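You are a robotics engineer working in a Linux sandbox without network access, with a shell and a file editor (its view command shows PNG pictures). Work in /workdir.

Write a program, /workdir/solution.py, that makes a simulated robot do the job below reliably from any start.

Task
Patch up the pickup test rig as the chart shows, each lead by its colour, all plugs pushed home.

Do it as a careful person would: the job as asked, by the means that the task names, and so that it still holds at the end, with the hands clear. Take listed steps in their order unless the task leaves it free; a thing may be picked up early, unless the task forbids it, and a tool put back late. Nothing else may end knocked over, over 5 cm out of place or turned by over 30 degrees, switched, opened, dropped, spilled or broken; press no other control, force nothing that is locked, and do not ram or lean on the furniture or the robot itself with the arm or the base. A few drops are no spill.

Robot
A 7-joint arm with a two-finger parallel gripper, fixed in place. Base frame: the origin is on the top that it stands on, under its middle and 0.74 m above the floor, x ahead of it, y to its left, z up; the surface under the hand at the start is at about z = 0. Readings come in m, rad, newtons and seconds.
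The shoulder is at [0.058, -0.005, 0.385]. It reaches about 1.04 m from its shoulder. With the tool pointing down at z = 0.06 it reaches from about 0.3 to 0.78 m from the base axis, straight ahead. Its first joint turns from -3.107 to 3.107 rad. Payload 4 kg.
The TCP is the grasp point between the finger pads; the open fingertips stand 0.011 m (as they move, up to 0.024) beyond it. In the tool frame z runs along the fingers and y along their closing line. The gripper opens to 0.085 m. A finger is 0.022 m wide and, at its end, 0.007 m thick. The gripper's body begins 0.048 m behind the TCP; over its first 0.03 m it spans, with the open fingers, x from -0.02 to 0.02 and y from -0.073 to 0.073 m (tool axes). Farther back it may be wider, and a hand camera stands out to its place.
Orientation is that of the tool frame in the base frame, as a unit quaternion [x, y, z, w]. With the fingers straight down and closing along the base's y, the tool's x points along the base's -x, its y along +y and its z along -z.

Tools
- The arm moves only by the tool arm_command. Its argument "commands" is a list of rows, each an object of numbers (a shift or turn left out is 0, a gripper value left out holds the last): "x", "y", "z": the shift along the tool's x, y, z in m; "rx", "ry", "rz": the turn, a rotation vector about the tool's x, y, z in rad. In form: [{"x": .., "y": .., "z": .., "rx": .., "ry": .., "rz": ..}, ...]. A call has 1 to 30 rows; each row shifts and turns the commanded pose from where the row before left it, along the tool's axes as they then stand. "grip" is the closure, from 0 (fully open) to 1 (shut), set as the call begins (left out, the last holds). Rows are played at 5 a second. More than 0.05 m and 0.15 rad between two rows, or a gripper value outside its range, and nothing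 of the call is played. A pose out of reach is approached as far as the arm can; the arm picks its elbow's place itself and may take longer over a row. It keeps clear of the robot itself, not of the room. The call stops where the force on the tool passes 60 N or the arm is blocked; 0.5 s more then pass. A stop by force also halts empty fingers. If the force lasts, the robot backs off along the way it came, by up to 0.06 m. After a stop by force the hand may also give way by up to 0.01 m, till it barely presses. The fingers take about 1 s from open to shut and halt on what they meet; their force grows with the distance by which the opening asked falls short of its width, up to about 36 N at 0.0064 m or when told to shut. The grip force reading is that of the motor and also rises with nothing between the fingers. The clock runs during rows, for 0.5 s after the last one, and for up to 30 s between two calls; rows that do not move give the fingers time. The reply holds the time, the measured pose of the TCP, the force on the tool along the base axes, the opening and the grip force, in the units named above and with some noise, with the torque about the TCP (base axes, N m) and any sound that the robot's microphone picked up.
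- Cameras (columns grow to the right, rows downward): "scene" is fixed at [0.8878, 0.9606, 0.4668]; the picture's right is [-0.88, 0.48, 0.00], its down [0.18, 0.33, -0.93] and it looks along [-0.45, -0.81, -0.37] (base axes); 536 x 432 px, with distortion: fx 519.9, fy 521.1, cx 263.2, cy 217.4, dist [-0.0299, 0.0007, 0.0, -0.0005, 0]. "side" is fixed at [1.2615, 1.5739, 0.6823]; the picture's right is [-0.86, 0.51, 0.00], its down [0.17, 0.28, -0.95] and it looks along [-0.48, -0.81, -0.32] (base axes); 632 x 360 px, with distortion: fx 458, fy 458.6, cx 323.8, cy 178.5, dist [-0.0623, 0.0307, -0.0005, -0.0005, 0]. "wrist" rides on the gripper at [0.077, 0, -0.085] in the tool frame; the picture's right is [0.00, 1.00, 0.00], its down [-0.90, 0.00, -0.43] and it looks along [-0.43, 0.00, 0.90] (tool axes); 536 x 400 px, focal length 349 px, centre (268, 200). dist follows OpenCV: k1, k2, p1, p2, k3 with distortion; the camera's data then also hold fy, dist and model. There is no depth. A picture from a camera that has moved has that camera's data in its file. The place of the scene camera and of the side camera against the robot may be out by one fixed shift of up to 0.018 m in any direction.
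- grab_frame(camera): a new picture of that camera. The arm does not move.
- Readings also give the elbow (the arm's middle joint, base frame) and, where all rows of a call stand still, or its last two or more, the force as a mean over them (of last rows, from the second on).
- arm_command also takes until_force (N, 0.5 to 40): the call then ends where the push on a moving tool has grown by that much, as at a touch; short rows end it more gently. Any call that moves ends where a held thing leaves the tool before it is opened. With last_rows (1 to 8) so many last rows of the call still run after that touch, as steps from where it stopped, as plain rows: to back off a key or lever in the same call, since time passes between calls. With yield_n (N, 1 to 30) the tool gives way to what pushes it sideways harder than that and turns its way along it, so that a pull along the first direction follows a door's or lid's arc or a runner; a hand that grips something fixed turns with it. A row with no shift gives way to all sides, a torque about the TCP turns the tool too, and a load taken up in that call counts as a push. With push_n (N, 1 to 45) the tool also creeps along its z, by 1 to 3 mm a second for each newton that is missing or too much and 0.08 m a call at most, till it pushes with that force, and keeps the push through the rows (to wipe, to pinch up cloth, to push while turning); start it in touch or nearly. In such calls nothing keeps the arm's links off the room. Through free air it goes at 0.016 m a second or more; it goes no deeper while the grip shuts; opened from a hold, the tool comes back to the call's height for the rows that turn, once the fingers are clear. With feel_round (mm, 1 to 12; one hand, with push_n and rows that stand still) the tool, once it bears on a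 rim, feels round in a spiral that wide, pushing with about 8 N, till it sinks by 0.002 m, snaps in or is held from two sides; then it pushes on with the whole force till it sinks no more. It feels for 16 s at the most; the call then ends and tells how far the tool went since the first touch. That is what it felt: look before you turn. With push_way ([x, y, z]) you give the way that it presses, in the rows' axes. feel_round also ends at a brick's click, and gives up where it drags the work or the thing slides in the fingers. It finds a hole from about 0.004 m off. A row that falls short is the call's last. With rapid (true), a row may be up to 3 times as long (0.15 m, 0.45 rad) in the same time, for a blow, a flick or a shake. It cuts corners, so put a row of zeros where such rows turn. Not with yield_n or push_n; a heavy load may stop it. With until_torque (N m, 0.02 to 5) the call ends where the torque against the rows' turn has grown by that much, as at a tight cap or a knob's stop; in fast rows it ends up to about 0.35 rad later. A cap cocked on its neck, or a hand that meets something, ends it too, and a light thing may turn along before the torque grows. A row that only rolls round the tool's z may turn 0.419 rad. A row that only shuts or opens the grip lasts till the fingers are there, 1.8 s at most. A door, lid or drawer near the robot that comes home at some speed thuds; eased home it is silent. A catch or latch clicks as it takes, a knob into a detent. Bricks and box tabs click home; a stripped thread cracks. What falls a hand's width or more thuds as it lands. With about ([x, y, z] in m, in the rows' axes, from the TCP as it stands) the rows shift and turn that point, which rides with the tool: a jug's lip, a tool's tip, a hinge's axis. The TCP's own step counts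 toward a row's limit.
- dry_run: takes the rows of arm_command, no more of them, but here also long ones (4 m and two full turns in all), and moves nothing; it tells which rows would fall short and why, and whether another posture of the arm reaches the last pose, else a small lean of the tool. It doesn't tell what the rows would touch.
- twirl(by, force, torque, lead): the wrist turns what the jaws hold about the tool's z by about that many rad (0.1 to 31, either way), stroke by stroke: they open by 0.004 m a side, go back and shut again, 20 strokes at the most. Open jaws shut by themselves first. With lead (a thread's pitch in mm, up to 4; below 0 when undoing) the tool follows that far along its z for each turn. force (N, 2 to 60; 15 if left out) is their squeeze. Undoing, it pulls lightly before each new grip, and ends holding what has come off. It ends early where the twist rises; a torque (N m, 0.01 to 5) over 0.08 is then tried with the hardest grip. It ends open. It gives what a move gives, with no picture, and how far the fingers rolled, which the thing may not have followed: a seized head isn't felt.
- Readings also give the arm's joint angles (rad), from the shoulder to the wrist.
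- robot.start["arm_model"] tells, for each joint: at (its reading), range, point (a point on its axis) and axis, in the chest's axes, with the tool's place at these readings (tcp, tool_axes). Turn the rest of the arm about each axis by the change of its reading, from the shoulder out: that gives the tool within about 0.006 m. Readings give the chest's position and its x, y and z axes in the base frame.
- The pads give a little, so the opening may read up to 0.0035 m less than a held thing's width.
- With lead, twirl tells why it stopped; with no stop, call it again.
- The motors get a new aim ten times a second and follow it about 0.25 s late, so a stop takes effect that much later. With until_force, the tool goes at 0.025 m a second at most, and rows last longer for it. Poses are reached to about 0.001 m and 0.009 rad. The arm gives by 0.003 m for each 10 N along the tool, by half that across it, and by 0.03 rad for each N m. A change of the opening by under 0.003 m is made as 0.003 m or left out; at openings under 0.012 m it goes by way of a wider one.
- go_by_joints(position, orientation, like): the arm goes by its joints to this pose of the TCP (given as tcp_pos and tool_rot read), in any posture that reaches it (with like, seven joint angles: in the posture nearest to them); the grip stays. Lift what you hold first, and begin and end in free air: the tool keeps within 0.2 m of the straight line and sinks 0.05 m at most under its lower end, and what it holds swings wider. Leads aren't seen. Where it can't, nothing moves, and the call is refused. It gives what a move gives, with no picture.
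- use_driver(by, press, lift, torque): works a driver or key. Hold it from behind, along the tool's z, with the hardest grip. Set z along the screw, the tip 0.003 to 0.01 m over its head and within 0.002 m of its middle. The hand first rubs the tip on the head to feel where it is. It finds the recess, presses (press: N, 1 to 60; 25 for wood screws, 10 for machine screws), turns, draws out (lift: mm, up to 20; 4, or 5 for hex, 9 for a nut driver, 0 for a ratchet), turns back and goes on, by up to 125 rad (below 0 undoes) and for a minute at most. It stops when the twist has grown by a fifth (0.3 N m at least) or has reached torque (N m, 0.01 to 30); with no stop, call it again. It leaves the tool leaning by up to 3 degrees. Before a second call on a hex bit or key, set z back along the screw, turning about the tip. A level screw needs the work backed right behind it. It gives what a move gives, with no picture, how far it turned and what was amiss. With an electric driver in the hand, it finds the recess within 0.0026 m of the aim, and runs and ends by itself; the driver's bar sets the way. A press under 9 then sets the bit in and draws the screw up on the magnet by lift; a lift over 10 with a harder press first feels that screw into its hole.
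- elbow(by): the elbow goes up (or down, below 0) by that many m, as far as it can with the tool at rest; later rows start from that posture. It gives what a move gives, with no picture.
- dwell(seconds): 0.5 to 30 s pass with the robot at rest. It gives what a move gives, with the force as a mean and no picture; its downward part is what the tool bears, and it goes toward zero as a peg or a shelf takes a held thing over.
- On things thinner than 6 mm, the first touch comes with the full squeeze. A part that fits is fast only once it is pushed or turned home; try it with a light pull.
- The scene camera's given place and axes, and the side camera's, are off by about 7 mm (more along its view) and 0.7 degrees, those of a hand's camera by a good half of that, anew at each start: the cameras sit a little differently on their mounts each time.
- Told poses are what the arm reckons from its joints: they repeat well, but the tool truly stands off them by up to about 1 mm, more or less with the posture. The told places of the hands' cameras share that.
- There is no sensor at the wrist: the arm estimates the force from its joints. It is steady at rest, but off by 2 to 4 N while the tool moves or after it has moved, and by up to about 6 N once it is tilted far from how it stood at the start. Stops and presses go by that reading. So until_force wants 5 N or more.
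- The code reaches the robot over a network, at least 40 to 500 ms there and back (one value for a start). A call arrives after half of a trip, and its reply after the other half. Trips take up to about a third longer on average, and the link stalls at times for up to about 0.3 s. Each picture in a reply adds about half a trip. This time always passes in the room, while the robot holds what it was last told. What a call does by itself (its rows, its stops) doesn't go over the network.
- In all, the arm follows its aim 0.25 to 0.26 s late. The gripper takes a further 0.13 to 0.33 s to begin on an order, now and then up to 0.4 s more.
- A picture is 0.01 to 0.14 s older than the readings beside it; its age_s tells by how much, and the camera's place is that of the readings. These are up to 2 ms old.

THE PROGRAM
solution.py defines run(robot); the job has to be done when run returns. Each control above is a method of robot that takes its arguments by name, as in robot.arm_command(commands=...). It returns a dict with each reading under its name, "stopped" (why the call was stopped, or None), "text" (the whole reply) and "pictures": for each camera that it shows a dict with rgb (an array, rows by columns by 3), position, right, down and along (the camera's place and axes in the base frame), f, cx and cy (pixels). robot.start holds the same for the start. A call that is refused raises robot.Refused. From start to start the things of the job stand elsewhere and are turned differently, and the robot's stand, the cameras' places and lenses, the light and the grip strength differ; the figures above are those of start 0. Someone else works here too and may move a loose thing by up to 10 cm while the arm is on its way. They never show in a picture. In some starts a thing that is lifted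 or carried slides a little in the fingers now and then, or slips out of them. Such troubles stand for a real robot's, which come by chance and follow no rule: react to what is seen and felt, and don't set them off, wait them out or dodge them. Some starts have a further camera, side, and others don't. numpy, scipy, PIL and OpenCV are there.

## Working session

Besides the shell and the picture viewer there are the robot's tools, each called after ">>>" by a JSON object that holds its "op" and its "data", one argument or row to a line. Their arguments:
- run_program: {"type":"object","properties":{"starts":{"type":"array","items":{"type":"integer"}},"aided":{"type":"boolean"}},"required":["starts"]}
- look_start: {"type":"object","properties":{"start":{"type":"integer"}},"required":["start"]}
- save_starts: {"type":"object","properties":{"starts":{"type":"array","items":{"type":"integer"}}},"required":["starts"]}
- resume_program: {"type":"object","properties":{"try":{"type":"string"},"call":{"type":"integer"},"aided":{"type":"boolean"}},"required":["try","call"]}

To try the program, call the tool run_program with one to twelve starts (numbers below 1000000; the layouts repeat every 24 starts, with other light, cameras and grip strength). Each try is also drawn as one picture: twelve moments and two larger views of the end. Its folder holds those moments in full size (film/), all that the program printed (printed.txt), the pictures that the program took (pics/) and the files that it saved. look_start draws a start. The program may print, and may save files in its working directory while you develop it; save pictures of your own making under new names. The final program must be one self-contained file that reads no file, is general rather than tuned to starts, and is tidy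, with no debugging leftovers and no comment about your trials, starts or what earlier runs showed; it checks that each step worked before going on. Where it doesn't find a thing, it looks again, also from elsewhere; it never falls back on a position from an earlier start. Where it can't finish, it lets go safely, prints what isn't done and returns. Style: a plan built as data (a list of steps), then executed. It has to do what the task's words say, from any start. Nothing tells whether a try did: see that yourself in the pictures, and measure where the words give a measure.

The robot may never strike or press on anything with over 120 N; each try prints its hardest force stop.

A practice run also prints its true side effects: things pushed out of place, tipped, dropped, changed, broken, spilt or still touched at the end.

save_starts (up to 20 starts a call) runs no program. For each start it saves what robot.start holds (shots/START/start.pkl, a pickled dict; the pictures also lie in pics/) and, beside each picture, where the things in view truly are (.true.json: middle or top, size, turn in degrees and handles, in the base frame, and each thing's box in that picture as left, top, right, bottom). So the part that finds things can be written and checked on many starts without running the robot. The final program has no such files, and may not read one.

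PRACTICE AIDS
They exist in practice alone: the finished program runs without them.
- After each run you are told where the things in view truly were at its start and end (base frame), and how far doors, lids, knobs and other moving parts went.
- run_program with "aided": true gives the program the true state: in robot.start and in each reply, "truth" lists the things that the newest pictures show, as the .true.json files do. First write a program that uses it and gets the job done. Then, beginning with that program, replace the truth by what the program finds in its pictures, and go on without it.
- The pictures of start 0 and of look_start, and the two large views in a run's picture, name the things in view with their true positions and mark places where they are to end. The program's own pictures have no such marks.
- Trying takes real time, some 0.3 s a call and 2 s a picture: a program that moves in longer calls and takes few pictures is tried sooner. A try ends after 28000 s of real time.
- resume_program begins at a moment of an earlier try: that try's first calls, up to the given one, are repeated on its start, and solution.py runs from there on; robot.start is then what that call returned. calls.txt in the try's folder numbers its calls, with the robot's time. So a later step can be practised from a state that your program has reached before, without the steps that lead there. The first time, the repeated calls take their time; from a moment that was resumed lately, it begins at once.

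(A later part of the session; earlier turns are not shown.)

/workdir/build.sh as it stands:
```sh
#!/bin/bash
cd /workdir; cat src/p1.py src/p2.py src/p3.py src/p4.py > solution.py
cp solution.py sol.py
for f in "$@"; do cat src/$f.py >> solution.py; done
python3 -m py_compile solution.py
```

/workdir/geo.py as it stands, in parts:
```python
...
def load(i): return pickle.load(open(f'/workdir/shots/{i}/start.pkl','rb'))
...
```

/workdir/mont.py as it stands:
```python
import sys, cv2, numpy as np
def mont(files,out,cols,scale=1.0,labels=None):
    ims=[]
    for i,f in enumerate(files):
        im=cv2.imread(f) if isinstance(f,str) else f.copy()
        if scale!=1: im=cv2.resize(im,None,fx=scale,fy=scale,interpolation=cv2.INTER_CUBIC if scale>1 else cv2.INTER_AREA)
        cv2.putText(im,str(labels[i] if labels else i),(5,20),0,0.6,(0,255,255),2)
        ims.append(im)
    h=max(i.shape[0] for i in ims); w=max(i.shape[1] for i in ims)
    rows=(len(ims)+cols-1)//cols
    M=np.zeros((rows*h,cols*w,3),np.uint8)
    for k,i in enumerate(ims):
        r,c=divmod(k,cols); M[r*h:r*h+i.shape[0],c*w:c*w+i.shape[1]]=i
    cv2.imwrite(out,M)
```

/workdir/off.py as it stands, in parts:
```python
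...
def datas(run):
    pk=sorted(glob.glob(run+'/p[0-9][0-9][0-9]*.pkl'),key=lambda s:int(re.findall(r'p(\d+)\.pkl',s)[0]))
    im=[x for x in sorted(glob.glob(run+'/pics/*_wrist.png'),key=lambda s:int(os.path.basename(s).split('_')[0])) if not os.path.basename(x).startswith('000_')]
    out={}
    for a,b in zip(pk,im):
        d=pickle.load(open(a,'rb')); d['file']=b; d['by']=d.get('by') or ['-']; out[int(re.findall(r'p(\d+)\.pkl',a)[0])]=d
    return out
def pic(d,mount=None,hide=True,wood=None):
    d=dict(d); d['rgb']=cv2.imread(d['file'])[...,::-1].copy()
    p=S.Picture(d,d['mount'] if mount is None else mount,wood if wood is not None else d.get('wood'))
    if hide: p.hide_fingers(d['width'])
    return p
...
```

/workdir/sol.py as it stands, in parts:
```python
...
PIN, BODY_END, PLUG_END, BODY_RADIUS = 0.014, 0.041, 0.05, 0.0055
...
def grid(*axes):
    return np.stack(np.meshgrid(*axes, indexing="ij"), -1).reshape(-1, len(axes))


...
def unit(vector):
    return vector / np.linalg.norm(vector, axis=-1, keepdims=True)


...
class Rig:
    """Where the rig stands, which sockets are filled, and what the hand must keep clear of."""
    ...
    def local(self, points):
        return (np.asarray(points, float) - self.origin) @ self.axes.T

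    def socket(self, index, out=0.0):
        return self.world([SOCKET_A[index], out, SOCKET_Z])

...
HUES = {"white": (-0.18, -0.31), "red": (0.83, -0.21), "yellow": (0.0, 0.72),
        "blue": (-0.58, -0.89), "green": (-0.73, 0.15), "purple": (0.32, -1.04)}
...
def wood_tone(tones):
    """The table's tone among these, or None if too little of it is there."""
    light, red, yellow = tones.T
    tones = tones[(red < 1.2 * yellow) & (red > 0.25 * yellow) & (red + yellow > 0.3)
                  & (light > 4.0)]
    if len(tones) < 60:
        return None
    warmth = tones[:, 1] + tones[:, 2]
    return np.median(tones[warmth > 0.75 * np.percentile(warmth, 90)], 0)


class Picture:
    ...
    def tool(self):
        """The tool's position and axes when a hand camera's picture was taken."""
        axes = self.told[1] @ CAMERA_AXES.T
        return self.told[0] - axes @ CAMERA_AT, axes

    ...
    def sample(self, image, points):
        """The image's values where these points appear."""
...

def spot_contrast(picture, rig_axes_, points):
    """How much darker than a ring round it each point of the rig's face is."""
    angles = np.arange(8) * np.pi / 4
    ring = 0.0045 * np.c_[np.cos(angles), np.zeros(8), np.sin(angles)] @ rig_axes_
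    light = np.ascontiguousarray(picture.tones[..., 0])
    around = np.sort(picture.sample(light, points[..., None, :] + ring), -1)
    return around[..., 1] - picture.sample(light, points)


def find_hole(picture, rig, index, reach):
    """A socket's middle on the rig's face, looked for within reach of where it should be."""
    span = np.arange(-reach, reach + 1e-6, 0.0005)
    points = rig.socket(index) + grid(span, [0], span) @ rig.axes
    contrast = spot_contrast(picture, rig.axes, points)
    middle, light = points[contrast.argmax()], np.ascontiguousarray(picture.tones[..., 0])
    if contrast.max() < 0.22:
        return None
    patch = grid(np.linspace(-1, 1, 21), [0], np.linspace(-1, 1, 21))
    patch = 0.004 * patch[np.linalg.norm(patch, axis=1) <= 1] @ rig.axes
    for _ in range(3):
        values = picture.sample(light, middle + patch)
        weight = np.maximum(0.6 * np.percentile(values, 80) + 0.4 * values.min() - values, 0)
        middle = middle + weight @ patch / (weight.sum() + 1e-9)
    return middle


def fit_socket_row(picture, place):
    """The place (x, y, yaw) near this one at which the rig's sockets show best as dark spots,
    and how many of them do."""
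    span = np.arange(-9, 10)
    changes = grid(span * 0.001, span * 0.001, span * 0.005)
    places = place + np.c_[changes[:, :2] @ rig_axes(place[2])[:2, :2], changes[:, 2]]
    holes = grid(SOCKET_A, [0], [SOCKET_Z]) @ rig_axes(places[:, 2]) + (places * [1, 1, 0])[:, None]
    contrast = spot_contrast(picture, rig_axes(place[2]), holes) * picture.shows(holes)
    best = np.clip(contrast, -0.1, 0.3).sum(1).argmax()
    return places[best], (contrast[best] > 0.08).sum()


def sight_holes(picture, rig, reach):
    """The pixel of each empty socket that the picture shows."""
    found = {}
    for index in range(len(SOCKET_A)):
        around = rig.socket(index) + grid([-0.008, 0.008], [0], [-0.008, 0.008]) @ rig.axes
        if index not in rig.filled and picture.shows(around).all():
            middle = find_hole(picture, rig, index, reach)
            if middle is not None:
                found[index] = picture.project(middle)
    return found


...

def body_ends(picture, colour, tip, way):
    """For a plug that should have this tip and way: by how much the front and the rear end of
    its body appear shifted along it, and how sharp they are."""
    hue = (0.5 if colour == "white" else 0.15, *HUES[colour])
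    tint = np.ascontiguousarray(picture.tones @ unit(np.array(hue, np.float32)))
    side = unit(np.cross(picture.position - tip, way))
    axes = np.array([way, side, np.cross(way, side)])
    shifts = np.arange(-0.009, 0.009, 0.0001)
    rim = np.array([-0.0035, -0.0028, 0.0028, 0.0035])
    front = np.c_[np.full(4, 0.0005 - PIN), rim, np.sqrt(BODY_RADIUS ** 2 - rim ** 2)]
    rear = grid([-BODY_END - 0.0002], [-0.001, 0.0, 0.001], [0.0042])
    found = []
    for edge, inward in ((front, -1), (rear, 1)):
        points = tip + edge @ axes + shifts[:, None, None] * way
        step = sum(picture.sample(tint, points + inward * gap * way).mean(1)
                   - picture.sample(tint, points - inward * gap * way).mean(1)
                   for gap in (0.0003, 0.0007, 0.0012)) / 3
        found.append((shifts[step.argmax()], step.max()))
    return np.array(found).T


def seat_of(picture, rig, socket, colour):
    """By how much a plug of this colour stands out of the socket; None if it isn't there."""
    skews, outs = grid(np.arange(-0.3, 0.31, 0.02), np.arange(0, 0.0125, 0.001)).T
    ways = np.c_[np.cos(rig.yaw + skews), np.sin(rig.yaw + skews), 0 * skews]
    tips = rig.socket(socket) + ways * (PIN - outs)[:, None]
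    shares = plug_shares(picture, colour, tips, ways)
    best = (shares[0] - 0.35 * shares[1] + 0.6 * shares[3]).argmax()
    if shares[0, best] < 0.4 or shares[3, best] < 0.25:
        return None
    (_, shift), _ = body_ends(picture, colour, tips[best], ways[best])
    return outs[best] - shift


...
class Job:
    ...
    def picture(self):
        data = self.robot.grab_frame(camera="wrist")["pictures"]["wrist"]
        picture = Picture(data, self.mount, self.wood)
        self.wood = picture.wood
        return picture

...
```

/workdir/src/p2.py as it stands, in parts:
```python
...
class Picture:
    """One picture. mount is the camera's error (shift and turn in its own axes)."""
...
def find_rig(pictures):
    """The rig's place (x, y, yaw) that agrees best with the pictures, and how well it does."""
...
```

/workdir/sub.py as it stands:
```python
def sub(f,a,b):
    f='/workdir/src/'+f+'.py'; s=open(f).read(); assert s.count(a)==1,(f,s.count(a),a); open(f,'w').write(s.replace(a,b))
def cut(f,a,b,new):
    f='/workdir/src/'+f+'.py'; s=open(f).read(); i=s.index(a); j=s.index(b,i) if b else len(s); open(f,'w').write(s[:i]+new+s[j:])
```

```bash
cd /workdir && cat src/dev.py; cat off.py; cat brief.sh lg.sh; cat takes.py; cat t11.py; cat v1.py; ls; ls runs 2>/dev/null | tail -30
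```

```text
# ================================================================ development aids
import pickle, time as _time, os as _os, traceback as _tb, sys as _sys
_log = open("log.txt", "w"); _T0 = _time.time(); _N = [0]; _J = [None]; _D = [0]
np.set_printoptions(precision=4, suppress=True, linewidth=200)
def log(*a): print(*a, file=_log, flush=True)
def _loc(p):
    j = _J[0]
    return np.round(j.rig.local(p) if j.rig is not None else p, 4).tolist()
class Spy:
    def __init__(s, r): s.r = r; s.start = r.start; s.Refused = r.Refused; s.n = 0
    def __getattr__(s, name):
        def f(**k):
            s.n += 1
            try: r = getattr(s.r, name)(**k)
            except s.r.Refused as e:
                log("    #%d REFUSED" % s.n, name, str(e)[:300], np.round(k.get("position", []), 3), np.round(k.get("like", []), 2)); raise
            if name == "grab_frame":
                d = dict(r["pictures"][k["camera"]]); d.pop("rgb"); j = _J[0]
                d["width"] = j.arm.width(); d["mount"] = j.mount; d["truth"] = r.get("truth"); d["wood"] = j.wood
                d["rig"] = None if j.rig is None else (j.rig.origin[0], j.rig.origin[1], j.rig.yaw, dict(j.rig.filled))
                d["held"] = None if j.held is None else (j.held.plug.colour, j.held.tip.copy(), j.held.way.copy())
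                fr = _sys._getframe(); names = []
                while fr: names.append(fr.f_code.co_name); fr = fr.f_back
                d["by"] = [n for n in names if hasattr(Job, n) and n not in ("picture", "view")][:2]
                pickle.dump(d, open("p%03d.pkl" % s.n, "wb")); log("    #%d picture" % s.n, d["by"])
            elif name == "dry_run":
                if r.get("would fall short"): log("    #%d dry:" % s.n, r["would fall short"][:200])
            else:
                log("    #%d t=%.0f n=%d adz=%s F=%s w=%.4f q=%s %s %s" % (s.n, r["t"], len(k.get("commands", [])), _loc(r["tcp_pos"]), r["contact_force"], r["gripper_width"], np.round(r["joint angles"], 1).tolist(), (r["stopped"] or "")[:110], r.get("heard", "")))
            return r
        return f
_init = Job.__init__
def _init2(self, robot): _J[0] = self; _init(self, Spy(robot))
Job.__init__ = _init2
def _fmt(x):
    if isinstance(x, Grasp): return "G(%s at %s yaw %.2f tilt %.2f lean %s op %.3f hold %.2f cost %.2f tip %s)" % (x.plug.colour, _loc(x.plug.middle), wrap(bearing(x.plug.way) - _J[0].rig.yaw), np.arctan2(x.way[2], abs(x.way[0])), np.round(x.pose[4:], 2), x.opening, x.hold, x.cost, np.round(x.tip, 4)) + ("" if x.direct else " INDIRECT") + (" CORD" if x.plug.radius < 0.004 else "")
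    if isinstance(x, np.ndarray): return str(np.round(x, 4).tolist()) if x.size < 8 else "arr"
    if isinstance(x, dict) and len(x) and not isinstance(next(iter(x)), str): return " ".join("%s:%s" % (k, _fmt(v)) for k, v in x.items())
    if isinstance(x, (tuple, list)): return "(" + ", ".join(map(_fmt, x[:6])) + ")"
    if isinstance(x, (float, np.floating)): return "%.4f" % x
    if isinstance(x, (Picture, Rig, Table)) or callable(x): return "_"
    return str(x)[:140]
def _wrap(owner, name, enter=True):
    f = getattr(owner, name, None) if owner else globals().get(name)
    if f is None: return
    def g(*a, **k):
        args = _fmt(a[1:] if owner else a)
        if enter: log(" " * _D[0] + ">", name, args)
        _D[0] += 1
        try: r = f(*a, **k)
        except Trouble as t: _D[0] -= 1; log(" " * _D[0] + "!", name, t); raise
        except Exception: log(_tb.format_exc()); raise
        _D[0] -= 1
        if r is not None or not enter: log(" " * _D[0] + "=", name, "" if enter else args, _fmt(r))
        return r
    setattr(owner, name, g) if owner else globals().__setitem__(name, g)
for _n in "locate_rig measure_rig read_chart survey plug_in close_in search take hang lay_towards_socket swing_to_socket insert push_home let_go recover unplug take_at_socket put_down inspect retire".split(): _wrap(Job, _n)
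for _n in "pin_at touch_down seats".split(): _wrap(Job, _n, False)
for _n in "find_rig fit_socket_row seat_of read_chart order_of_leads".split(): _wrap(None, _n, False)
_corr = Grasp.correct
def _corr2(self, picture):
    t, w = self.tip.copy(), self.way.copy(); _corr(self, picture)
    log(" " * _D[0] + "= correct d=%s tip=%s tilt %.3f -> %.3f" % (np.round((self.tip - t) * 1e3, 1), np.round(self.tip * 1e3, 1), np.arctan2(w[2], -w[0]), np.arctan2(self.way[2], -self.way[0])))
Grasp.correct = _corr2
_cal = calibrate
def calibrate(s, rig):
    r = _cal(s, rig); log("  = calibrate", ["%d:%d-%d" % (len(x[1]), min(x[1], default=-1), max(x[1], default=-1)) for x in s], np.round(r[0] * 1e3, 1), "%.2f" % r[1], rig.origin[:2], "%.4f" % rig.yaw); return r
_run = run
def run(robot):
    _run(robot); log("END real %.0f" % (_time.time() - _T0))
import glob,pickle,cv2,numpy as np,os,re
np.set_printoptions(precision=4,suppress=True,linewidth=200)
import sol as S
from mont import mont
def rundir(tag): return sorted(glob.glob(f'/workdir/runs/{tag}'))[-1]
def datas(run):
    pk=sorted(glob.glob(run+'/p[0-9][0-9][0-9]*.pkl'),key=lambda s:int(re.findall(r'p(\d+)\.pkl',s)[0]))
    im=[x for x in sorted(glob.glob(run+'/pics/*_wrist.png'),key=lambda s:int(os.path.basename(s).split('_')[0])) if not os.path.basename(x).startswith('000_')]
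    out={}
    for a,b in zip(pk,im):
        d=pickle.load(open(a,'rb')); d['file']=b; d['by']=d.get('by') or ['-']; out[int(re.findall(r'p(\d+)\.pkl',a)[0])]=d
    return out
def pic(d,mount=None,hide=True,wood=None):
    d=dict(d); d['rgb']=cv2.imread(d['file'])[...,::-1].copy()
    p=S.Picture(d,d['mount'] if mount is None else mount,wood if wood is not None else d.get('wood'))
    if hide: p.hide_fingers(d['width'])
    return p
def rig_of(d):
    r=S.Rig(*d['rig'][:3]); r.filled=d['rig'][3]; return r
BGR={'white':(255,255,255),'red':(0,0,255),'yellow':(0,255,255),'blue':(255,120,0),'green':(0,255,0),'purple':(255,0,200)}
def draw(p,plugs,scale=1):
    im=cv2.resize(p.rgb[...,::-1],None,fx=scale,fy=scale,interpolation=cv2.INTER_CUBIC)
    for g in plugs:
        side=np.cross(g.way,S.UP); side/=np.linalg.norm(side)
        q=np.array([g.tip,g.tip-0.014*g.way+0.009*side,g.tip-0.05*g.way+0.009*side,g.tip-0.05*g.way-0.009*side,g.tip-0.014*g.way-0.009*side])
        px=((p.project(q)+0.5)*scale-0.5)
        cv2.polylines(im,[(px*16).astype(np.int32)],True,BGR[g.colour],1,cv2.LINE_AA,4)

    return im
def tablemap(t):
    pal=np.array([(40,40,40),(120,160,190),(0,0,0)]+[BGR[c] for c in S.HUES],np.uint8)
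    im=pal[t.cells].transpose(1,0,2).copy()
    for g in t.plugs:
        f=lambda x:tuple(((t.rig.local(x)[:2]-t.corner)/t.CELL).astype(int))
        cv2.arrowedLine(im,f(g.tip-0.05*g.way),f(g.tip+0.01*g.way),(0,0,128),1,tipLength=0.2)
    return im
def crops(run,keys=None,out='tmp/m.png',box=(195,345,228,308),scale=2,cols=10,by=('take','insert')):
    D=datas(rundir(run)); ims=[];lb=[]
    for k,d in D.items():
        if (keys is None and d['by'] and d['by'][0] in by) or (keys is not None and k in keys):
            ims.append(cv2.imread(d['file'])[box[0]:box[1],box[2]:box[3]]); lb.append(f"{k}{d['by'][0][0]}")
    mont(ims,out,cols,scale,lb); return lb
class Fake:
    class Refused(Exception): pass
    def __init__(s,start): s.start=start; s.J=S.Joints(start); s.calls=[]
    def reply(s,q,w=0.026):
        (p,),(ax,)=s.J.forward(np.array([q],float))
        return {'joint angles':list(q),'tcp_pos':p.tolist(),'tool_rot':S.Rotation.from_matrix(ax).as_quat().tolist(),'gripper_width':w,'stopped':None}
    def go_by_joints(s,position,like,orientation): s.calls.append(like); s.last=s.reply(like); return s.last
    def arm_command(s,**k): return s.last
def job_at(tag,call,first=0):
    run=rundir(tag); D=datas(run); f=Fake(pickle.load(open('/workdir/shots/1/start.pkl','rb'))); j=S.Job(f)
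    ks=[k for k in D if k<=call]; last=D[ks[-1]]; j.rig=rig_of(last); j.mount=last['mount']; j.table=S.Table(j.rig)
    j.wiring={'white':[0,2],'red':[1,4],'yellow':[3,8],'blue':[5,9],'green':[6,10],'purple':[7,11]}
    for k in ks:
        d=D[k]
        if k>=first and d['by'][0] in('scan','close_in','put_down','measure_rig'):
            j.rig.filled=d['rig'][3]; j.table.update(pic(d,mount=j.mount))
        if d['by'][0]=='take': j.table.forget(d['held'][0])
    j.rig.filled=dict(last['rig'][3])
    for l in open(run+'/log.txt'):
        m=re.search(r'#(\d+) t=.*w=(\S+) q=(\[.*?\])',l)
        if m and int(m.group(1))<=call: q=eval(m.group(3)); w=float(m.group(2))
    f.last=j.arm.reply=f.reply(q,w); j.arm.aim=j.arm.pose(); j.arm.opening=w
    return j
def gfmt(j,x): return "G(%s at %s yaw %.2f tilt %.2f lean %s op %.3f hold %.2f cost %.2f)" % (x.plug.colour, j.rig.local(x.plug.middle).round(3), S.wrap(S.bearing(x.plug.way) - j.rig.yaw), np.arctan2(x.way[2], abs(x.way[0])), np.round(x.pose[4:], 2), x.opening, x.hold, x.cost) + ("" if x.direct else " INDIRECT") + (" CORD" if x.plug.radius < 0.004 else "") if x else 'None'
#!/bin/bash
# only the unusual lines of the logs
for r in "$@"; do for d in /workdir/runs/$r; do echo "== $(basename $d) $(grep -o ' t=[0-9]*' $d/log.txt | tail -1) $(tail -1 $d/log.txt | cut -c1-40)"; python3 /workdir/brief.py $d/log.txt; done; done
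#!/bin/bash
# lg.sh run [from-call to-call] : compact log
f=$(ls -d /workdir/runs/$1 | tail -1)/log.txt
if [ -z "$2" ]; then grep -v -E '^ +#[0-9]+ (t=|picture)' $f | grep -v difficulty | cut -c1-${W:-190}; 
else awk -v a=$2 -v b=$3 '{ if (match($0,/#[0-9]+/)) n=substr($0,RSTART+1,RLENGTH-1)+0; if (n>=a && n<=b) print }' $f | sed 's/: the push on the tool grew by as much as was asked.*/ TOUCH/; s/stopped in row/stop/' | cut -c1-${W:-190}; fi
import sys,re,glob
# one line a take: grasp and what followed
for tag in sys.argv[2:]:
  for run in sorted(glob.glob('/workdir/runs/'+tag)):
    L=open(run+'/log.txt').read().split('\n'); n=0; cur=None; out=[]
    for l in L:
        m=re.search(r'#(\d+)',l)
        if m: n=int(m.group(1))
        s=l.strip()
        if s.startswith('> take (') or s.startswith('> unplug'):
            m=re.search(r'G\((\w+) at \[(.*?), (.*?), .*?\] yaw (\S+) tilt (\S+) lean \[(.*?)\] op (\S+) hold (\S+) cost (\S+) tip.*?\]\)(.*)\)',s)
            cur=['%d %s'%(n,m.group(1)[:3])+' (%.2f,%.2f) y%s t%s h%s c%s%s'%(float(m.group(2)),float(m.group(3)),m.group(4)[:-1],m.group(5),m.group(8),m.group(9),m.group(10).replace('INDIRECT','IND')) if m else '%d %s'%(n,s)]; out.append(cur)
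        elif cur is not None:
            if s.startswith('> put_down'): cur.append('down')
            elif s.startswith('> push_home'): cur.append('push')
            elif s.startswith('= pin_at'): cur.append('pin')
            elif s.startswith('= seat_of') and 'seat' not in ' '.join(cur): cur.append('seat '+s.split()[-1])
            elif s.startswith('!') and not s.startswith('! plug_in'): cur.append('!'+s[2:].replace('the arm was stopped: ','').replace('the ','')[:38])
    for c in out:
        ok=len(c)==4 and c[1:3]==['pin','push']
        if sys.argv[1]=='all' or not ok: print(run[-2:],' | '.join(c)[:210])
from off import *
import sys
j=job_at('014_start27',int(sys.argv[1])); g=j.choose_grasp('purple'); print(gfmt(j,g),g.pose,j.arm.aim)
for h in j.hovers(g):
    q=j.arm.joints.solve(h); print(h,q,S.reach_margin(h),j.rig.clearance(h,0.026))
    for stops in S.routes(j.arm.aim,h,S.TRAVEL):
        p=j.arm.joints.path(j.arm.angles(),stops)
        if p is None: print('  no ik',[j.arm.joints.solve(s) is not None for s in stops]); continue
        poses=j.arm.joints.poses(p); c=j.rig.clearance(poses,0.026); print('  ',c.min().round(3),c.argmin(),len(c),j.rig.local(poses[c.argmin(),:3]),poses[:,2].min().round(3))
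cv2.imwrite('tmp/m.png',tablemap(j.table))
from off import *
import sys
# v1.py tag:key[,key..] ... -> montage; 'b' prefix = last picture before that call
ims=[];lb=[]
scale=float(os.environ.get('SC',0.7)); cols=int(os.environ.get('C',4)); box=eval(os.environ.get('BOX','(0,400,0,536)'))
for a in sys.argv[1:]:
    tag,keys=a.split(':'); D=datas(rundir(tag if '_' in tag else '*_start'+tag))
    for k in keys.split(','):
        k=max(x for x in D if x<=int(k[1:])) if k[0]=='b' else min(x for x in D if x>=int(k))
        ims.append(cv2.imread(D[k]['file'])[box[0]:box[1],box[2]:box[3]]); lb.append(f'{tag[-3:]}:{k}{D[k]["by"][0][:2]}')
mont(ims,'tmp/m.png',cols,scale,lb)
__pycache__
base.py
brief.py
brief.sh
build.sh
e1.py
geo.py
lg.sh
mont.py
off.py
pics
rigc.py
rigs.pkl
runs
shots
show.py
sol.py
solution.py
src
src_v2
start0
sub.py
t1.py
t10.py
t11.py
t12.py
t13.py
t2.py
t3.py
t4.py
t5.py
t6.py
t7.py
t8.py
t9.py
takes.py
tmp
v1.py
003_start18
004_start0
005_start0
006_start0
007_start0
008_start0
009_start1
009_start12
009_start18
010_start0
010_start12
010_start18
011_start18
012_start0
012_start18
013_start0
013_start18
014_start25
014_start26
014_start27
014_start28
014_start29
014_start30
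014_start31
014_start32
014_start33
014_start34
014_start35
014_start36
```

```bash
cd /workdir; python3 takes.py bad '014_start*' | cut -c1-190 | head -70
```

```text
25 25 gre (-0.18,0.07) y-1.0 t0.09 h0.73 c0.13 | !lay_towards_socket no clear way leads  | down
25 53 gre (-0.03,0.25) y-0.3 t0.00 h0.84 c-0.03 | !lay_towards_socket no clear way leads  | down
25 82 gre (-0.16,0.19) y0.3 t0.00 h0.84 c-0.03 | !lay_towards_socket no clear way leads  | down
25 110 gre (-0.04,0.29) y0.0 t0.00 h0.84 c-0.03 | !lay_towards_socket no clear way leads  | down
25 165 gre (-0.08,0.23) y1.9 t0.00 h0.84 c-0.03 | !insert plug has turned too far in fing | down
25 186 gre (0.02,0.23) y2.8 t0.00 h0.84 c-0.03 | pin | push | seat 0.0007 | !close_in arm was blocked; commanded po | !let_go hand did not get to where it wa
25 271 yel (-0.15,0.13) y-1.3 t0.00 h0.70 c1.01 | !take something lies in fingers' way
25 288 yel (-0.14,0.15) y-1.5 t0.00 h0.70 c1.19 | !take something lies in fingers' way
25 296 yel (-0.14,0.15) y-1.6 t0.00 h0.70 c2.19 | !take something lies in fingers' way
25 320 yel (-0.25,0.17) y1.9 t-0.00 h0.60 c1.60 IND CORD | down
25 420 red (0.11,0.26) y1.4 t0.00 h1.00 c1.00 IND | down
25 463 red (-0.10,0.30) y-2.6 t0.00 h0.84 c-0.03 | pin | pin | pin | push | seat 0.0004
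25 492 blu (0.21,0.13) y1.5 t-0.09 h0.67 c0.83 | !lay_towards_socket no clear way leads  | down
27 172 red (0.18,0.29) y1.6 t-0.17 h0.74 c1.67 IND | down
27 262 gre (0.04,0.32) y3.0 t0.00 h0.84 c0.10 | pin | push | seat 0.0001 | !close_in no clear way leads there | !close_in no clear way leads there | !close_in no clear way leads there | !clo
28 180 red (0.17,0.07) y1.7 t0.00 h0.84 c0.85 | !lay_towards_socket no clear way leads  | down
30 127 blu (0.23,0.06) y1.1 t0.00 h0.70 c2.32 | !take something lies in fingers' way
30 191 blu (0.29,0.09) y-2.1 t0.17 h0.23 c2.20 IND CORD | down
30 357 pur (0.32,-0.01) y2.2 t0.00 h0.84 c-0.03 | !lay_towards_socket no clear way leads  | down
31 35 blu (0.16,0.10) y1.6 t0.00 h0.84 c-0.03 | pin | pin | pin | push | seat 0.0008
31 101 yel (-0.15,0.08) y-1.2 t0.62 h0.33 c2.19 IND | down
31 228 whi (-0.17,0.15) y-1.6 t0.44 h0.20 c2.37 IND | down
31 307 red (0.18,0.18) y1.6 t0.00 h0.70 c1.35 | !take something lies in fingers' way
31 320 red (0.26,0.21) y-1.7 t-0.00 h0.60 c1.60 IND CORD | down
31 338 red (0.38,0.08) y2.0 t0.00 h0.70 c0.54 | !take something lies in fingers' way
31 346 red (0.38,0.08) y2.0 t0.00 h0.70 c1.54 | !take something lies in fingers' way
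31 359 red (0.37,0.07) y1.3 t0.09 h0.87 c2.57 | !take something lies in fingers' way
31 367 red (0.45,0.09) y-2.0 t0.00 h0.60 c1.60 IND CORD | down
31 395 red (0.38,0.29) y0.8 t0.00 h0.70 c2.48 | !take something lies in fingers' way
31 412 red (0.37,0.31) y1.6 t0.00 h0.70 c2.48 | !take something lies in fingers' way
31 441 red (0.44,0.34) y-2.1 t-0.00 h0.60 c1.60 IND CORD | down
31 511 pur (0.31,-0.04) y1.7 t0.00 h0.84 c-0.03 | pin | pin | pin | push | seat 0.0009
32 180 gre (-0.26,0.09) y-1.4 t0.00 h0.84 c-0.03 | !lay_towards_socket no clear way leads  | down
32 286 whi (-0.19,0.31) y-2.8 t0.00 h0.84 c-0.03 | !take plug is not seen between fingers | down
32 303 whi (-0.18,0.29) y-2.8 t0.00 h0.84 c-0.03 | !take plug is not seen between fingers | down
32 319 whi (-0.18,0.29) y-2.8 t0.00 h0.84 c-0.03 | !take plug is not seen between fingers | down
32 336 whi (-0.18,0.29) y-2.8 t0.00 h0.84 c-0.03 | !take plug is not seen between fingers | down
32 354 pur (0.31,-0.05) y2.0 t0.00 h0.84 c0.22 | !lay_towards_socket no clear way leads  | down
32 380 pur (0.07,0.21) y-1.7 t0.00 h0.70 c0.42 | pin | pin | pin | push | seat 0.0010
32 416 pur (0.08,0.32) y-2.9 t0.00 h0.84 c-0.03 | pin | push | seat 0.0003 | push
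32 455 whi (-0.18,0.29) y-2.8 t0.00 h0.84 c-0.03 | !take plug is not seen between fingers | down
32 526 > unplug (11) | !hang held thing left tool; commanded p | seat -0.0002
33 304 gre (-0.33,-0.05) y-1.2 t-0.44 h0.38 c2.11 IND | down
33 413 > unplug (9) | !hang held thing left tool; commanded p | !search no clear way leads there | !close_in no clear way leads there | !search no clear way leads there | !close_in no clear 
33 715 > unplug (11) | !hang held thing left tool; commanded p
33 732 pur (0.20,0.19) y-0.5 t-0.00 h0.50 c1.50 | !hang held thing left tool; commanded p
33 794 > unplug (7) | pin | pin | pin | push | seat 0.0003
33 1028 > unplug (10) | !hang held thing left tool; commanded p
33 1086 gre (0.10,0.12) y-1.6 t0.00 h0.60 c1.60 IND CORD | down
33 1137 gre (0.08,0.31) y-2.4 t0.09 h0.87 c2.02 | !take stopped in row 1: held thing left
33 1252 blu (0.02,0.08) y-2.1 t0.00 h0.59 c1.62 IND CORD | down
33 1323 pur (0.14,0.24) y-2.8 t0.09 h0.73 c0.19 | !hang held thing left tool; commanded p
33 1337 pur (-0.03,0.29) y-2.4 t0.00 h0.84 c-0.03 | !hang held thing left tool; commanded p
33 1351 pur (0.29,0.14) y-1.1 t0.62 h0.33 c2.02 | !insert plug is not seen between finger | down
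33 1447 gre (0.04,0.08) y2.1 t0.00 h0.84 c1.69 | !take something lies in fingers' way
33 1456 gre (0.04,0.08) y1.9 t0.00 h0.98 c2.92 | !take plug is not in fingers as it shou
34 234 pur (0.23,0.13) y2.0 t0.00 h1.00 c1.00 IND | down
36 163 whi (-0.12,0.09) y-1.2 t0.00 h0.84 c-0.03 | !take plug is not seen between fingers | down
36 278 pur (0.24,0.13) y1.6 t0.00 h1.00 c1.10 IND | down
```

```bash
cd /workdir && for s in 25 26 27 28 29 30 31 32 33 34 35 36; do echo "== $s $(grep -o ' t=[0-9]*' runs/014_start$s/log.txt | tail -1)"; sort runs/014_start$s/printed.txt | uniq -c | cut -c1-150 | head -8; done; nproc; cat t12.py t13.py | head -80
```

```text
== 25  t=1424
      1 All leads are plugged in.
      1 plug_in blue 1 - no clear way leads there
      4 plug_in green 1 - no clear way leads there
      1 plug_in green 2 - the plug has turned too far in the fingers
      1 plug_in white 1 - the arm was stopped: the arm was blocked; the commanded pose is now the measured one
      3 plug_in yellow 1 - something lies in the fingers' way
== 26  t=845
      1 All leads are plugged in.
== 27  t=815
      1 Not done: purple
     12 plug_in purple 1 - no clear way leads there
     12 plug_in purple 2 - no clear way leads there
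== 28  t=3691
      1 Not done: red
      1 plug_in red 1 - no clear way leads there
     12 plug_in red 2 - the plug keeps having to be taken again
== 29  t=62
      1 Not done: no lead is plugged in.
      4 read_chart - the chart could not be read
== 30  t=998
      1 All leads are plugged in.
      1 plug_in blue 1 - no plug of the lead lies where it can be taken
      1 plug_in blue 1 - something lies in the fingers' way
      1 plug_in purple 1 - no clear way leads there
== 31  t=1494
      1 All leads are plugged in.
      4 plug_in red 1 - something lies in the fingers' way
      2 plug_in red 2 - something lies in the fingers' way
== 32  t=1222
      1 Not done: purple
      1 plug_in blue 2 - the plug is not in the fingers as it should be
      1 plug_in green 1 - no clear way leads there
      1 plug_in purple 1 - no clear way leads there
      3 plug_in purple 2 - no plug of the lead lies where it can be taken
      1 plug_in purple 2 - the arm was stopped: the held thing left the tool; the commanded pose is now the measured one
      5 plug_in white 2 - the plug is not seen between the fingers
== 33  t=3300
      1 Not done: red, blue, purple, green
      1 locate_rig - the rig was not found
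      2 plug_in blue 2 - no clear way leads there
      1 plug_in blue 2 - no plug of the lead lies where it can be taken
      1 plug_in blue 2 - the arm was stopped: the held thing left the tool; the commanded pose is now the measured one
      1 plug_in green 2 - something lies in the fingers' way
      1 plug_in green 2 - the arm was stopped: stopped in row 1: the held thing left the tool; the commanded pose is now the measured one
      1 plug_in green 2 - the arm was stopped: the held thing left the tool; the commanded pose is now the measured one
== 34  t=743
      1 All leads are plugged in.
      1 locate_rig - the arm was stopped: the force on the tool passed its limit at 60 N (the readings are from after the stop); the commanded pose is
== 35  t=182
      1 Not done: no lead is plugged in.
      1 locate_rig - the arm was stopped: the force on the tool passed its limit at 60 N (the readings are from after the stop); the commanded pose is
      1 locate_rig - the hand did not get to where it was sent
      2 locate_rig - the rig was not found
== 36  t=744
      1 All leads are plugged in.
      1 plug_in white 1 - the plug is not seen between the fingers
2
from off import *
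D=datas(rundir('014_start32'))
for k in (491,493,495,497):
    d=D[k]; p=pic(d); rig=rig_of(d); print(k,p.wood,d['wood'])
    for s in range(12):
        if p.shows(rig.socket(s,0.02)[None])[0]:
            c=rig.filled[s]; way=S.heading(rig.yaw)[None]; sh=S.plug_shares(p,c,rig.socket(s)+way*S.PIN,way)[:,0]
            print('  ',s,c,sh.round(2),p.sample(p.tones,rig.socket(s,0.014)[None]+0.004*S.UP)[0].round(2))
from off import *
def est(p,rig):
    tones=S.tones_of(p.rgb)
    table=S.grid(np.arange(-0.2,0.9,0.01),np.arange(-0.7,0.8,0.01),[0.0]); r=np.hypot(table[:,0],table[:,1]); table=table[(r>0.2)&(r<0.95)]
    p.hidden[:]=0
    t=p.sample(tones,table[p.shows(table)]); light,red,yel=t.T
    t=t[(red<1.2*yel)&(red>0.25*yel)&(red+yel>0.3)&(light>4.0)]
    if len(t)<60: return np.full(3,np.nan)
    lo,hi=np.percentile(t[:,0],[40,90]); t=t[(t[:,0]>=lo)&(t[:,0]<=hi)]
    w=t[:,1]+t[:,2]
    return np.median(t[w>0.75*np.percentile(w,90)],0)
for run in sorted(glob.glob('runs/014_*'))[::1]:
    D=datas(run); ks=list(D)[:110:2]; A=[];B=[];F=[]
    if len(ks)<20: continue
    for k in ks:
        p=pic(D[k],hide=False); A.append(p.wood); B.append(est(p,None)); F.append(np.log(np.median(p.rgb[385:400,60:130].mean(-1))+12))
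    A,B=np.array(A),np.array(B); q=lambda x:'/'.join('%.2f'%v for v in np.nanpercentile(x,[0,10,50,100]))
    print(run[-2:],'old',q(A[:,0]),q(A[:,2]),'new',q(B[:,0]),q(B[:,2]),'nan',np.isnan(B[:,0]).sum())
```

```bash
cd /workdir && python3 - <<'E'
import json,glob,collections
c=collections.Counter()
for f in glob.glob('shots/*/pics/*.true.json'):
    j=json.load(open(f))
    T=j if isinstance(j,list) else j.get('things',j)
    for t in (T if isinstance(T,list) else T.keys()):
        c[t['name'] if isinstance(t,dict) else t]+=1
print(c)
E
cat brief.py; ls runs/014_start26 | grep -v pkl
```

```text
Counter({'white plug': 264, 'yellow plug': 264, 'green plug': 264, 'blue plug': 258, 'red plug': 249, 'white patch lead': 132, 'red patch lead': 132, 'yellow patch lead': 132, 'green patch lead': 132, 'blue patch lead': 129, 'purple patch lead': 129, 'purple plug': 15, 'art brush': 6, 'patch chart': 3})
import sys,re
n=0;step='';pins=0;presses=0;out=[]
def say(s): print('  #%d %s: %s'%(n,step,s[:170]))
inpush=False;views=0
for l in open(sys.argv[1]):
    s=l.strip()
    m=re.match(r'#(\d+)',s)
    if m: n=int(m.group(1))
    if l.startswith('> '): step=s[2:].replace('plug_in ','') if 'recover' not in s else step
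    if s.startswith('> insert'): pins=0
    if s.startswith('> close_in'): views=0
    if 'picture' in s and "'scan'" in s and 'survey' not in s: views+=1
    if s.startswith('= search') and views>2: say('search took %d views'%views)
    if s.startswith('= pin_at'):
        pins+=1
        if pins>1 or float(s.split(',')[1])>-0.004: say(s)
    if s.startswith('> push_home'): inpush=True;presses=0
    if inpush and 'picture' in s and s.count('push_home') and not sawlet: say('SHOULDER PUSH')
    sawlet = s.startswith('> let_go') or (sawlet if 'sawlet' in dir() and not s.startswith('> push_home') else False)
    if s.startswith('= seat_of'):
        inpush=False; v=s.split()[-1]
        if v=='None' or abs(float(v))>0.0024: say(s)
    if l.startswith('!') or 'REFUSED' in s or 'INDIRECT' in s and s.startswith('=') or 'Error' in s or s.startswith(('> unplug','> take_at','> put_down')): say(s)
    if s.startswith('= close_in') and 'INDIRECT' not in s and float(re.search(r'cost ([\d.]+)',s).group(1))>1.3: say(s)
    if s.startswith('= touch_down') and float(s.split()[-1])>0.002: say('touch gap '+s.split()[-1])
    if s.startswith('= correct'):
        d=[float(x) for x in re.search(r'd=\[(.*?)\]',s).group(1).split()]
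        if abs(d[0])>2.5 or abs(d[2])>2.5 or abs(d[1])>1.9: say(s)
    if s.startswith('= read_chart') and ('None' in s or s.count('[0, 2]')!=1): say(s)
    if m and 'stop' in s and 'force on the tool chan' not in s and 'as much' not in s: say(s[s.index('stop'):])
calls.txt
film
film.png
log.txt
pics
printed.txt
solution.py
```

```bash
cd /workdir && python3 - <<'E'
import json,glob,collections,pickle,numpy as np
import sol as S
R=pickle.load(open('rigs.pkl','rb'))
print(type(R), list(R.items())[:2] if isinstance(R,dict) else R[:2])
for f in sorted(glob.glob('shots/*/pics/*.true.json')):
    j=json.load(open(f))
    T=j if isinstance(j,list) else j.get('things',j)
    for t in T:
        if t['name'] in('art brush',): print(f,t)
E
```

```text
<class 'dict'> [(0, array([0.51616979, 0.08283021, 5.49778714])), (1, array([0.3425, 0.38  , 0.    ]))]
shots/115/pics/000_scene.true.json {'name': 'art brush', 'centre': [0.62, 0.607, 0.126], 'size': [0.225, 0.009, 0.01], 'yaw': -72.0, 'tilt': 84, 'foot_top_z': [0.014, 0.239]}
shots/115/pics/000_scene.true.json {'name': 'art brush', 'centre': [0.631, 0.613, 0.126], 'size': [0.225, 0.009, 0.01], 'yaw': -40.0, 'tilt': 87, 'foot_top_z': [0.014, 0.239]}
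shots/115/pics/000_side.true.json {'name': 'art brush', 'centre': [0.62, 0.607, 0.126], 'size': [0.225, 0.009, 0.01], 'yaw': -72.0, 'tilt': 84, 'foot_top_z': [0.014, 0.239], 'box': [140, 187, 146, 227]}
shots/115/pics/000_side.true.json {'name': 'art brush', 'centre': [0.631, 0.613, 0.126], 'size': [0.225, 0.009, 0.01], 'yaw': -40.0, 'tilt': 87, 'foot_top_z': [0.014, 0.239], 'box': [135, 188, 141, 227]}
shots/115/pics/000_wrist.true.json {'name': 'art brush', 'centre': [0.62, 0.607, 0.126], 'size': [0.225, 0.009, 0.01], 'yaw': -72.0, 'tilt': 84, 'foot_top_z': [0.014, 0.239]}
shots/115/pics/000_wrist.true.json {'name': 'art brush', 'centre': [0.631, 0.613, 0.126], 'size': [0.225, 0.009, 0.01], 'yaw': -40.0, 'tilt': 87, 'foot_top_z': [0.014, 0.239]}
```

```bash
cd /workdir && python3 - <<'E'
import cv2,pickle,numpy as np,sol as S
from mont import mont
ims=[cv2.imread(f'shots/115/pics/000_{c}.png') for c in('scene','side')]
ims=[cv2.resize(i,(int(i.shape[1]*432/i.shape[0]),432)) for i in ims]
cv2.imwrite('tmp/m.png',np.hstack(ims))
st=pickle.load(open('shots/115/start.pkl','rb'))
place,m=S.find_rig([S.Picture(d) for d in st['pictures'].values()])
r=S.Rig(*place); print(place,m,r.local([0.62,0.607,0]))
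E
```

```text
[ 0.3405  0.037  -0.024 ] 1.0575233298104942 [-0.5765432  -0.26574082  0.        ]
```

View /workdir/tmp/m.png

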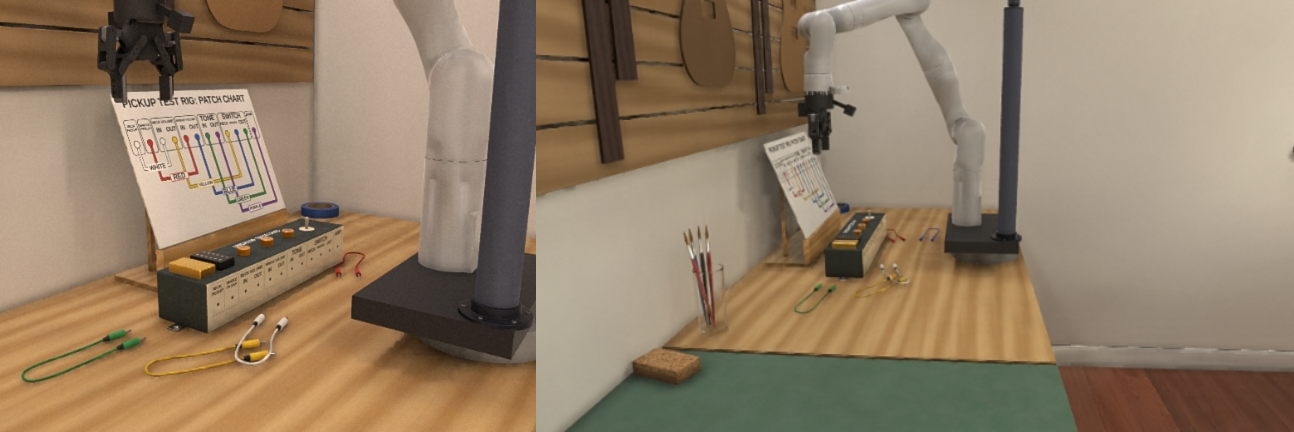

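```bash
cd /workdir && cp -r src src_v3 && cp sol.py sol_old.py && python3 - <<'E'
from sub import *
sub('p2','''    warmth = tones[:, 1] + tones[:, 2]
''','''    low, high = np.percentile(tones[:, 0], [40, 90])
    tones = tones[(tones[:, 0] >= low) & (tones[:, 0] <= high)]
    warmth = tones[:, 1] + tones[:, 2]
''')
sub('p2','''"""The table's tone among these, or None if too little of it is there."""''','''"""The tone of the lit table among these, or None if too little of it is there."""''')
cut('p2','def fit_socket_row','def sight_holes','')
cut('p2','def spot_contrast','    patch = grid(np.linspace(-1, 1, 21)','''def find_hole(picture, rig, index, reach):
    """An empty socket's middle, looked for within reach of where it should be; or None."""
    span, angles = np.arange(-reach, reach + 1e-6, 0.0005), np.arange(8) * np.pi / 4
    points = rig.socket(index) + grid(span, [0], span) @ rig.axes
    ring = 0.0045 * np.c_[np.cos(angles), np.zeros(8), np.sin(angles)] @ rig.axes
    light = np.ascontiguousarray(picture.tones[..., 0])
    around = np.sort(picture.sample(light, points[:, None] + ring), -1)
    contrast = around[:, 1] - picture.sample(light, points)
    if contrast.max() < 0.22:
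        return None
    middle = points[contrast.argmax()]
''')
cut('p2','def body_ends','def seat_of','''def body_ends(picture, colour, tip, way):
    """For a plug that should have this tip and way: by how much the front and the rear end of
    its body appear shifted along it, and how sharp they are."""
    tint = unit(np.array([0.5 if colour == "white" else 0.15, *HUES[colour]]))
    side = unit(np.cross(picture.position - tip, way))
    axes = np.array([way, side, np.cross(way, side)])
    shifts = np.arange(-0.009, 0.009, 0.0001)
    rim = np.array([-0.0035, -0.0028, 0.0028, 0.0035])
    front = np.c_[np.full(4, 0.0005 - PIN), rim, np.sqrt(BODY_RADIUS ** 2 - rim ** 2)]
    rear = grid([-BODY_END - 0.0002], [-0.001, 0.0, 0.001], [0.0042])
    found = []
    for edge, inward in ((front, -1), (rear, 1)):
        points = tip + edge @ axes + shifts[:, None, None] * way
        steps = sum(picture.sample(picture.tones, points + inward * gap * way).mean(1)
                    - picture.sample(picture.tones, points - inward * gap * way).mean(1)
                    for gap in (0.0003, 0.0007, 0.0012)) / 3
        if edge is front and colour == "white":
            steps[:, 0] = np.abs(steps[:, 0])
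        found.append((shifts[(steps @ tint).argmax()], (steps @ tint).max()))
    return np.array(found).T


''')
sub('p2','''    if shares[0, best] < 0.4 or shares[3, best] < 0.25:
        return None
    (_, shift), _ = body_ends(picture, colour, tips[best], ways[best])
    return outs[best] - shift''','''    (_, shift), (_, sharpness) = body_ends(picture, colour, tips[best], ways[best])
    return outs[best] - shift if shares[0, best] > 0.4 and sharpness > 0.1 else None''')
sub('p2','''None if it isn't there."""
    skews''','''None if it isn't seen."""
    skews''')
E
./build.sh && cat > t14.py <<'E'
from off import *
import sol_old as O
import collections
R=collections.defaultdict(list)
for run in sorted(glob.glob('runs/014_*')):
    D=datas(run)
    for k,d in D.items():
        if d['by'][0] in('take','insert') and d['held']:
            p=pic(d,hide=False); pos,ax=p.tool(); c,t,w=d['held']
            a=S.body_ends(p,c,pos+ax@t,ax@w); b=O.body_ends(p,c,pos+ax@t,ax@w)
            R[c].append(np.r_[a.ravel(),b.ravel()])
            if a[1].min()<0.15 or np.abs(a[0]-b[0]).max()>0.0004: print(run[-2:],k,c,d['by'][0],(a[0]*1e3).round(1),a[1].round(2),'old',(b[0]*1e3).round(1),b[1].round(2))
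for c,v in R.items():
    v=np.array(v); print(c,len(v),'sharp min',v[:,2:4].min(0).round(2),'med',np.median(v[:,2:4],0).round(2))
E
python3 t14.py
```

```text
28 86 white take [-0.5 -0.2] [0.16 1.16] old [ 0.2 -0.2] [0.12 1.16]
32 291 white take [-0.4 -0.4] [0.2  0.95] old [-1.  -0.4] [0.09 0.95]
32 308 white take [-0.4  0.1] [0.23 0.86] old [1.1 0.1] [0.05 0.86]
32 324 white take [0.6 0.9] [0.22 0.89] old [-0.4  0.9] [0.05 0.89]
32 341 white take [-0.3 -0.2] [0.22 0.88] old [-1.6 -0.2] [0.07 0.88]
32 460 white take [0.5 0.9] [0.23 0.88] old [-0.8  0.9] [0.08 0.88]
33 1365 purple insert [-8.9 -9. ] [0.03 0.02] old [-8.9 -9. ] [0.03 0.02]
36 168 white take [-1.8 -1.5] [0.15 1.08] old [-1.2 -1.5] [0.09 1.08]
green 63 sharp min [0.24 0.4 ] med [0.52 0.62]
white 46 sharp min [0.15 0.77] med [0.27 1.  ]
yellow 40 sharp min [0.25 0.78] med [0.61 0.96]
red 101 sharp min [0.27 0.58] med [0.61 0.75]
blue 47 sharp min [0.4  0.41] med [0.56 0.54]
purple 64 sharp min [0.03 0.02] med [0.62 0.63]
```

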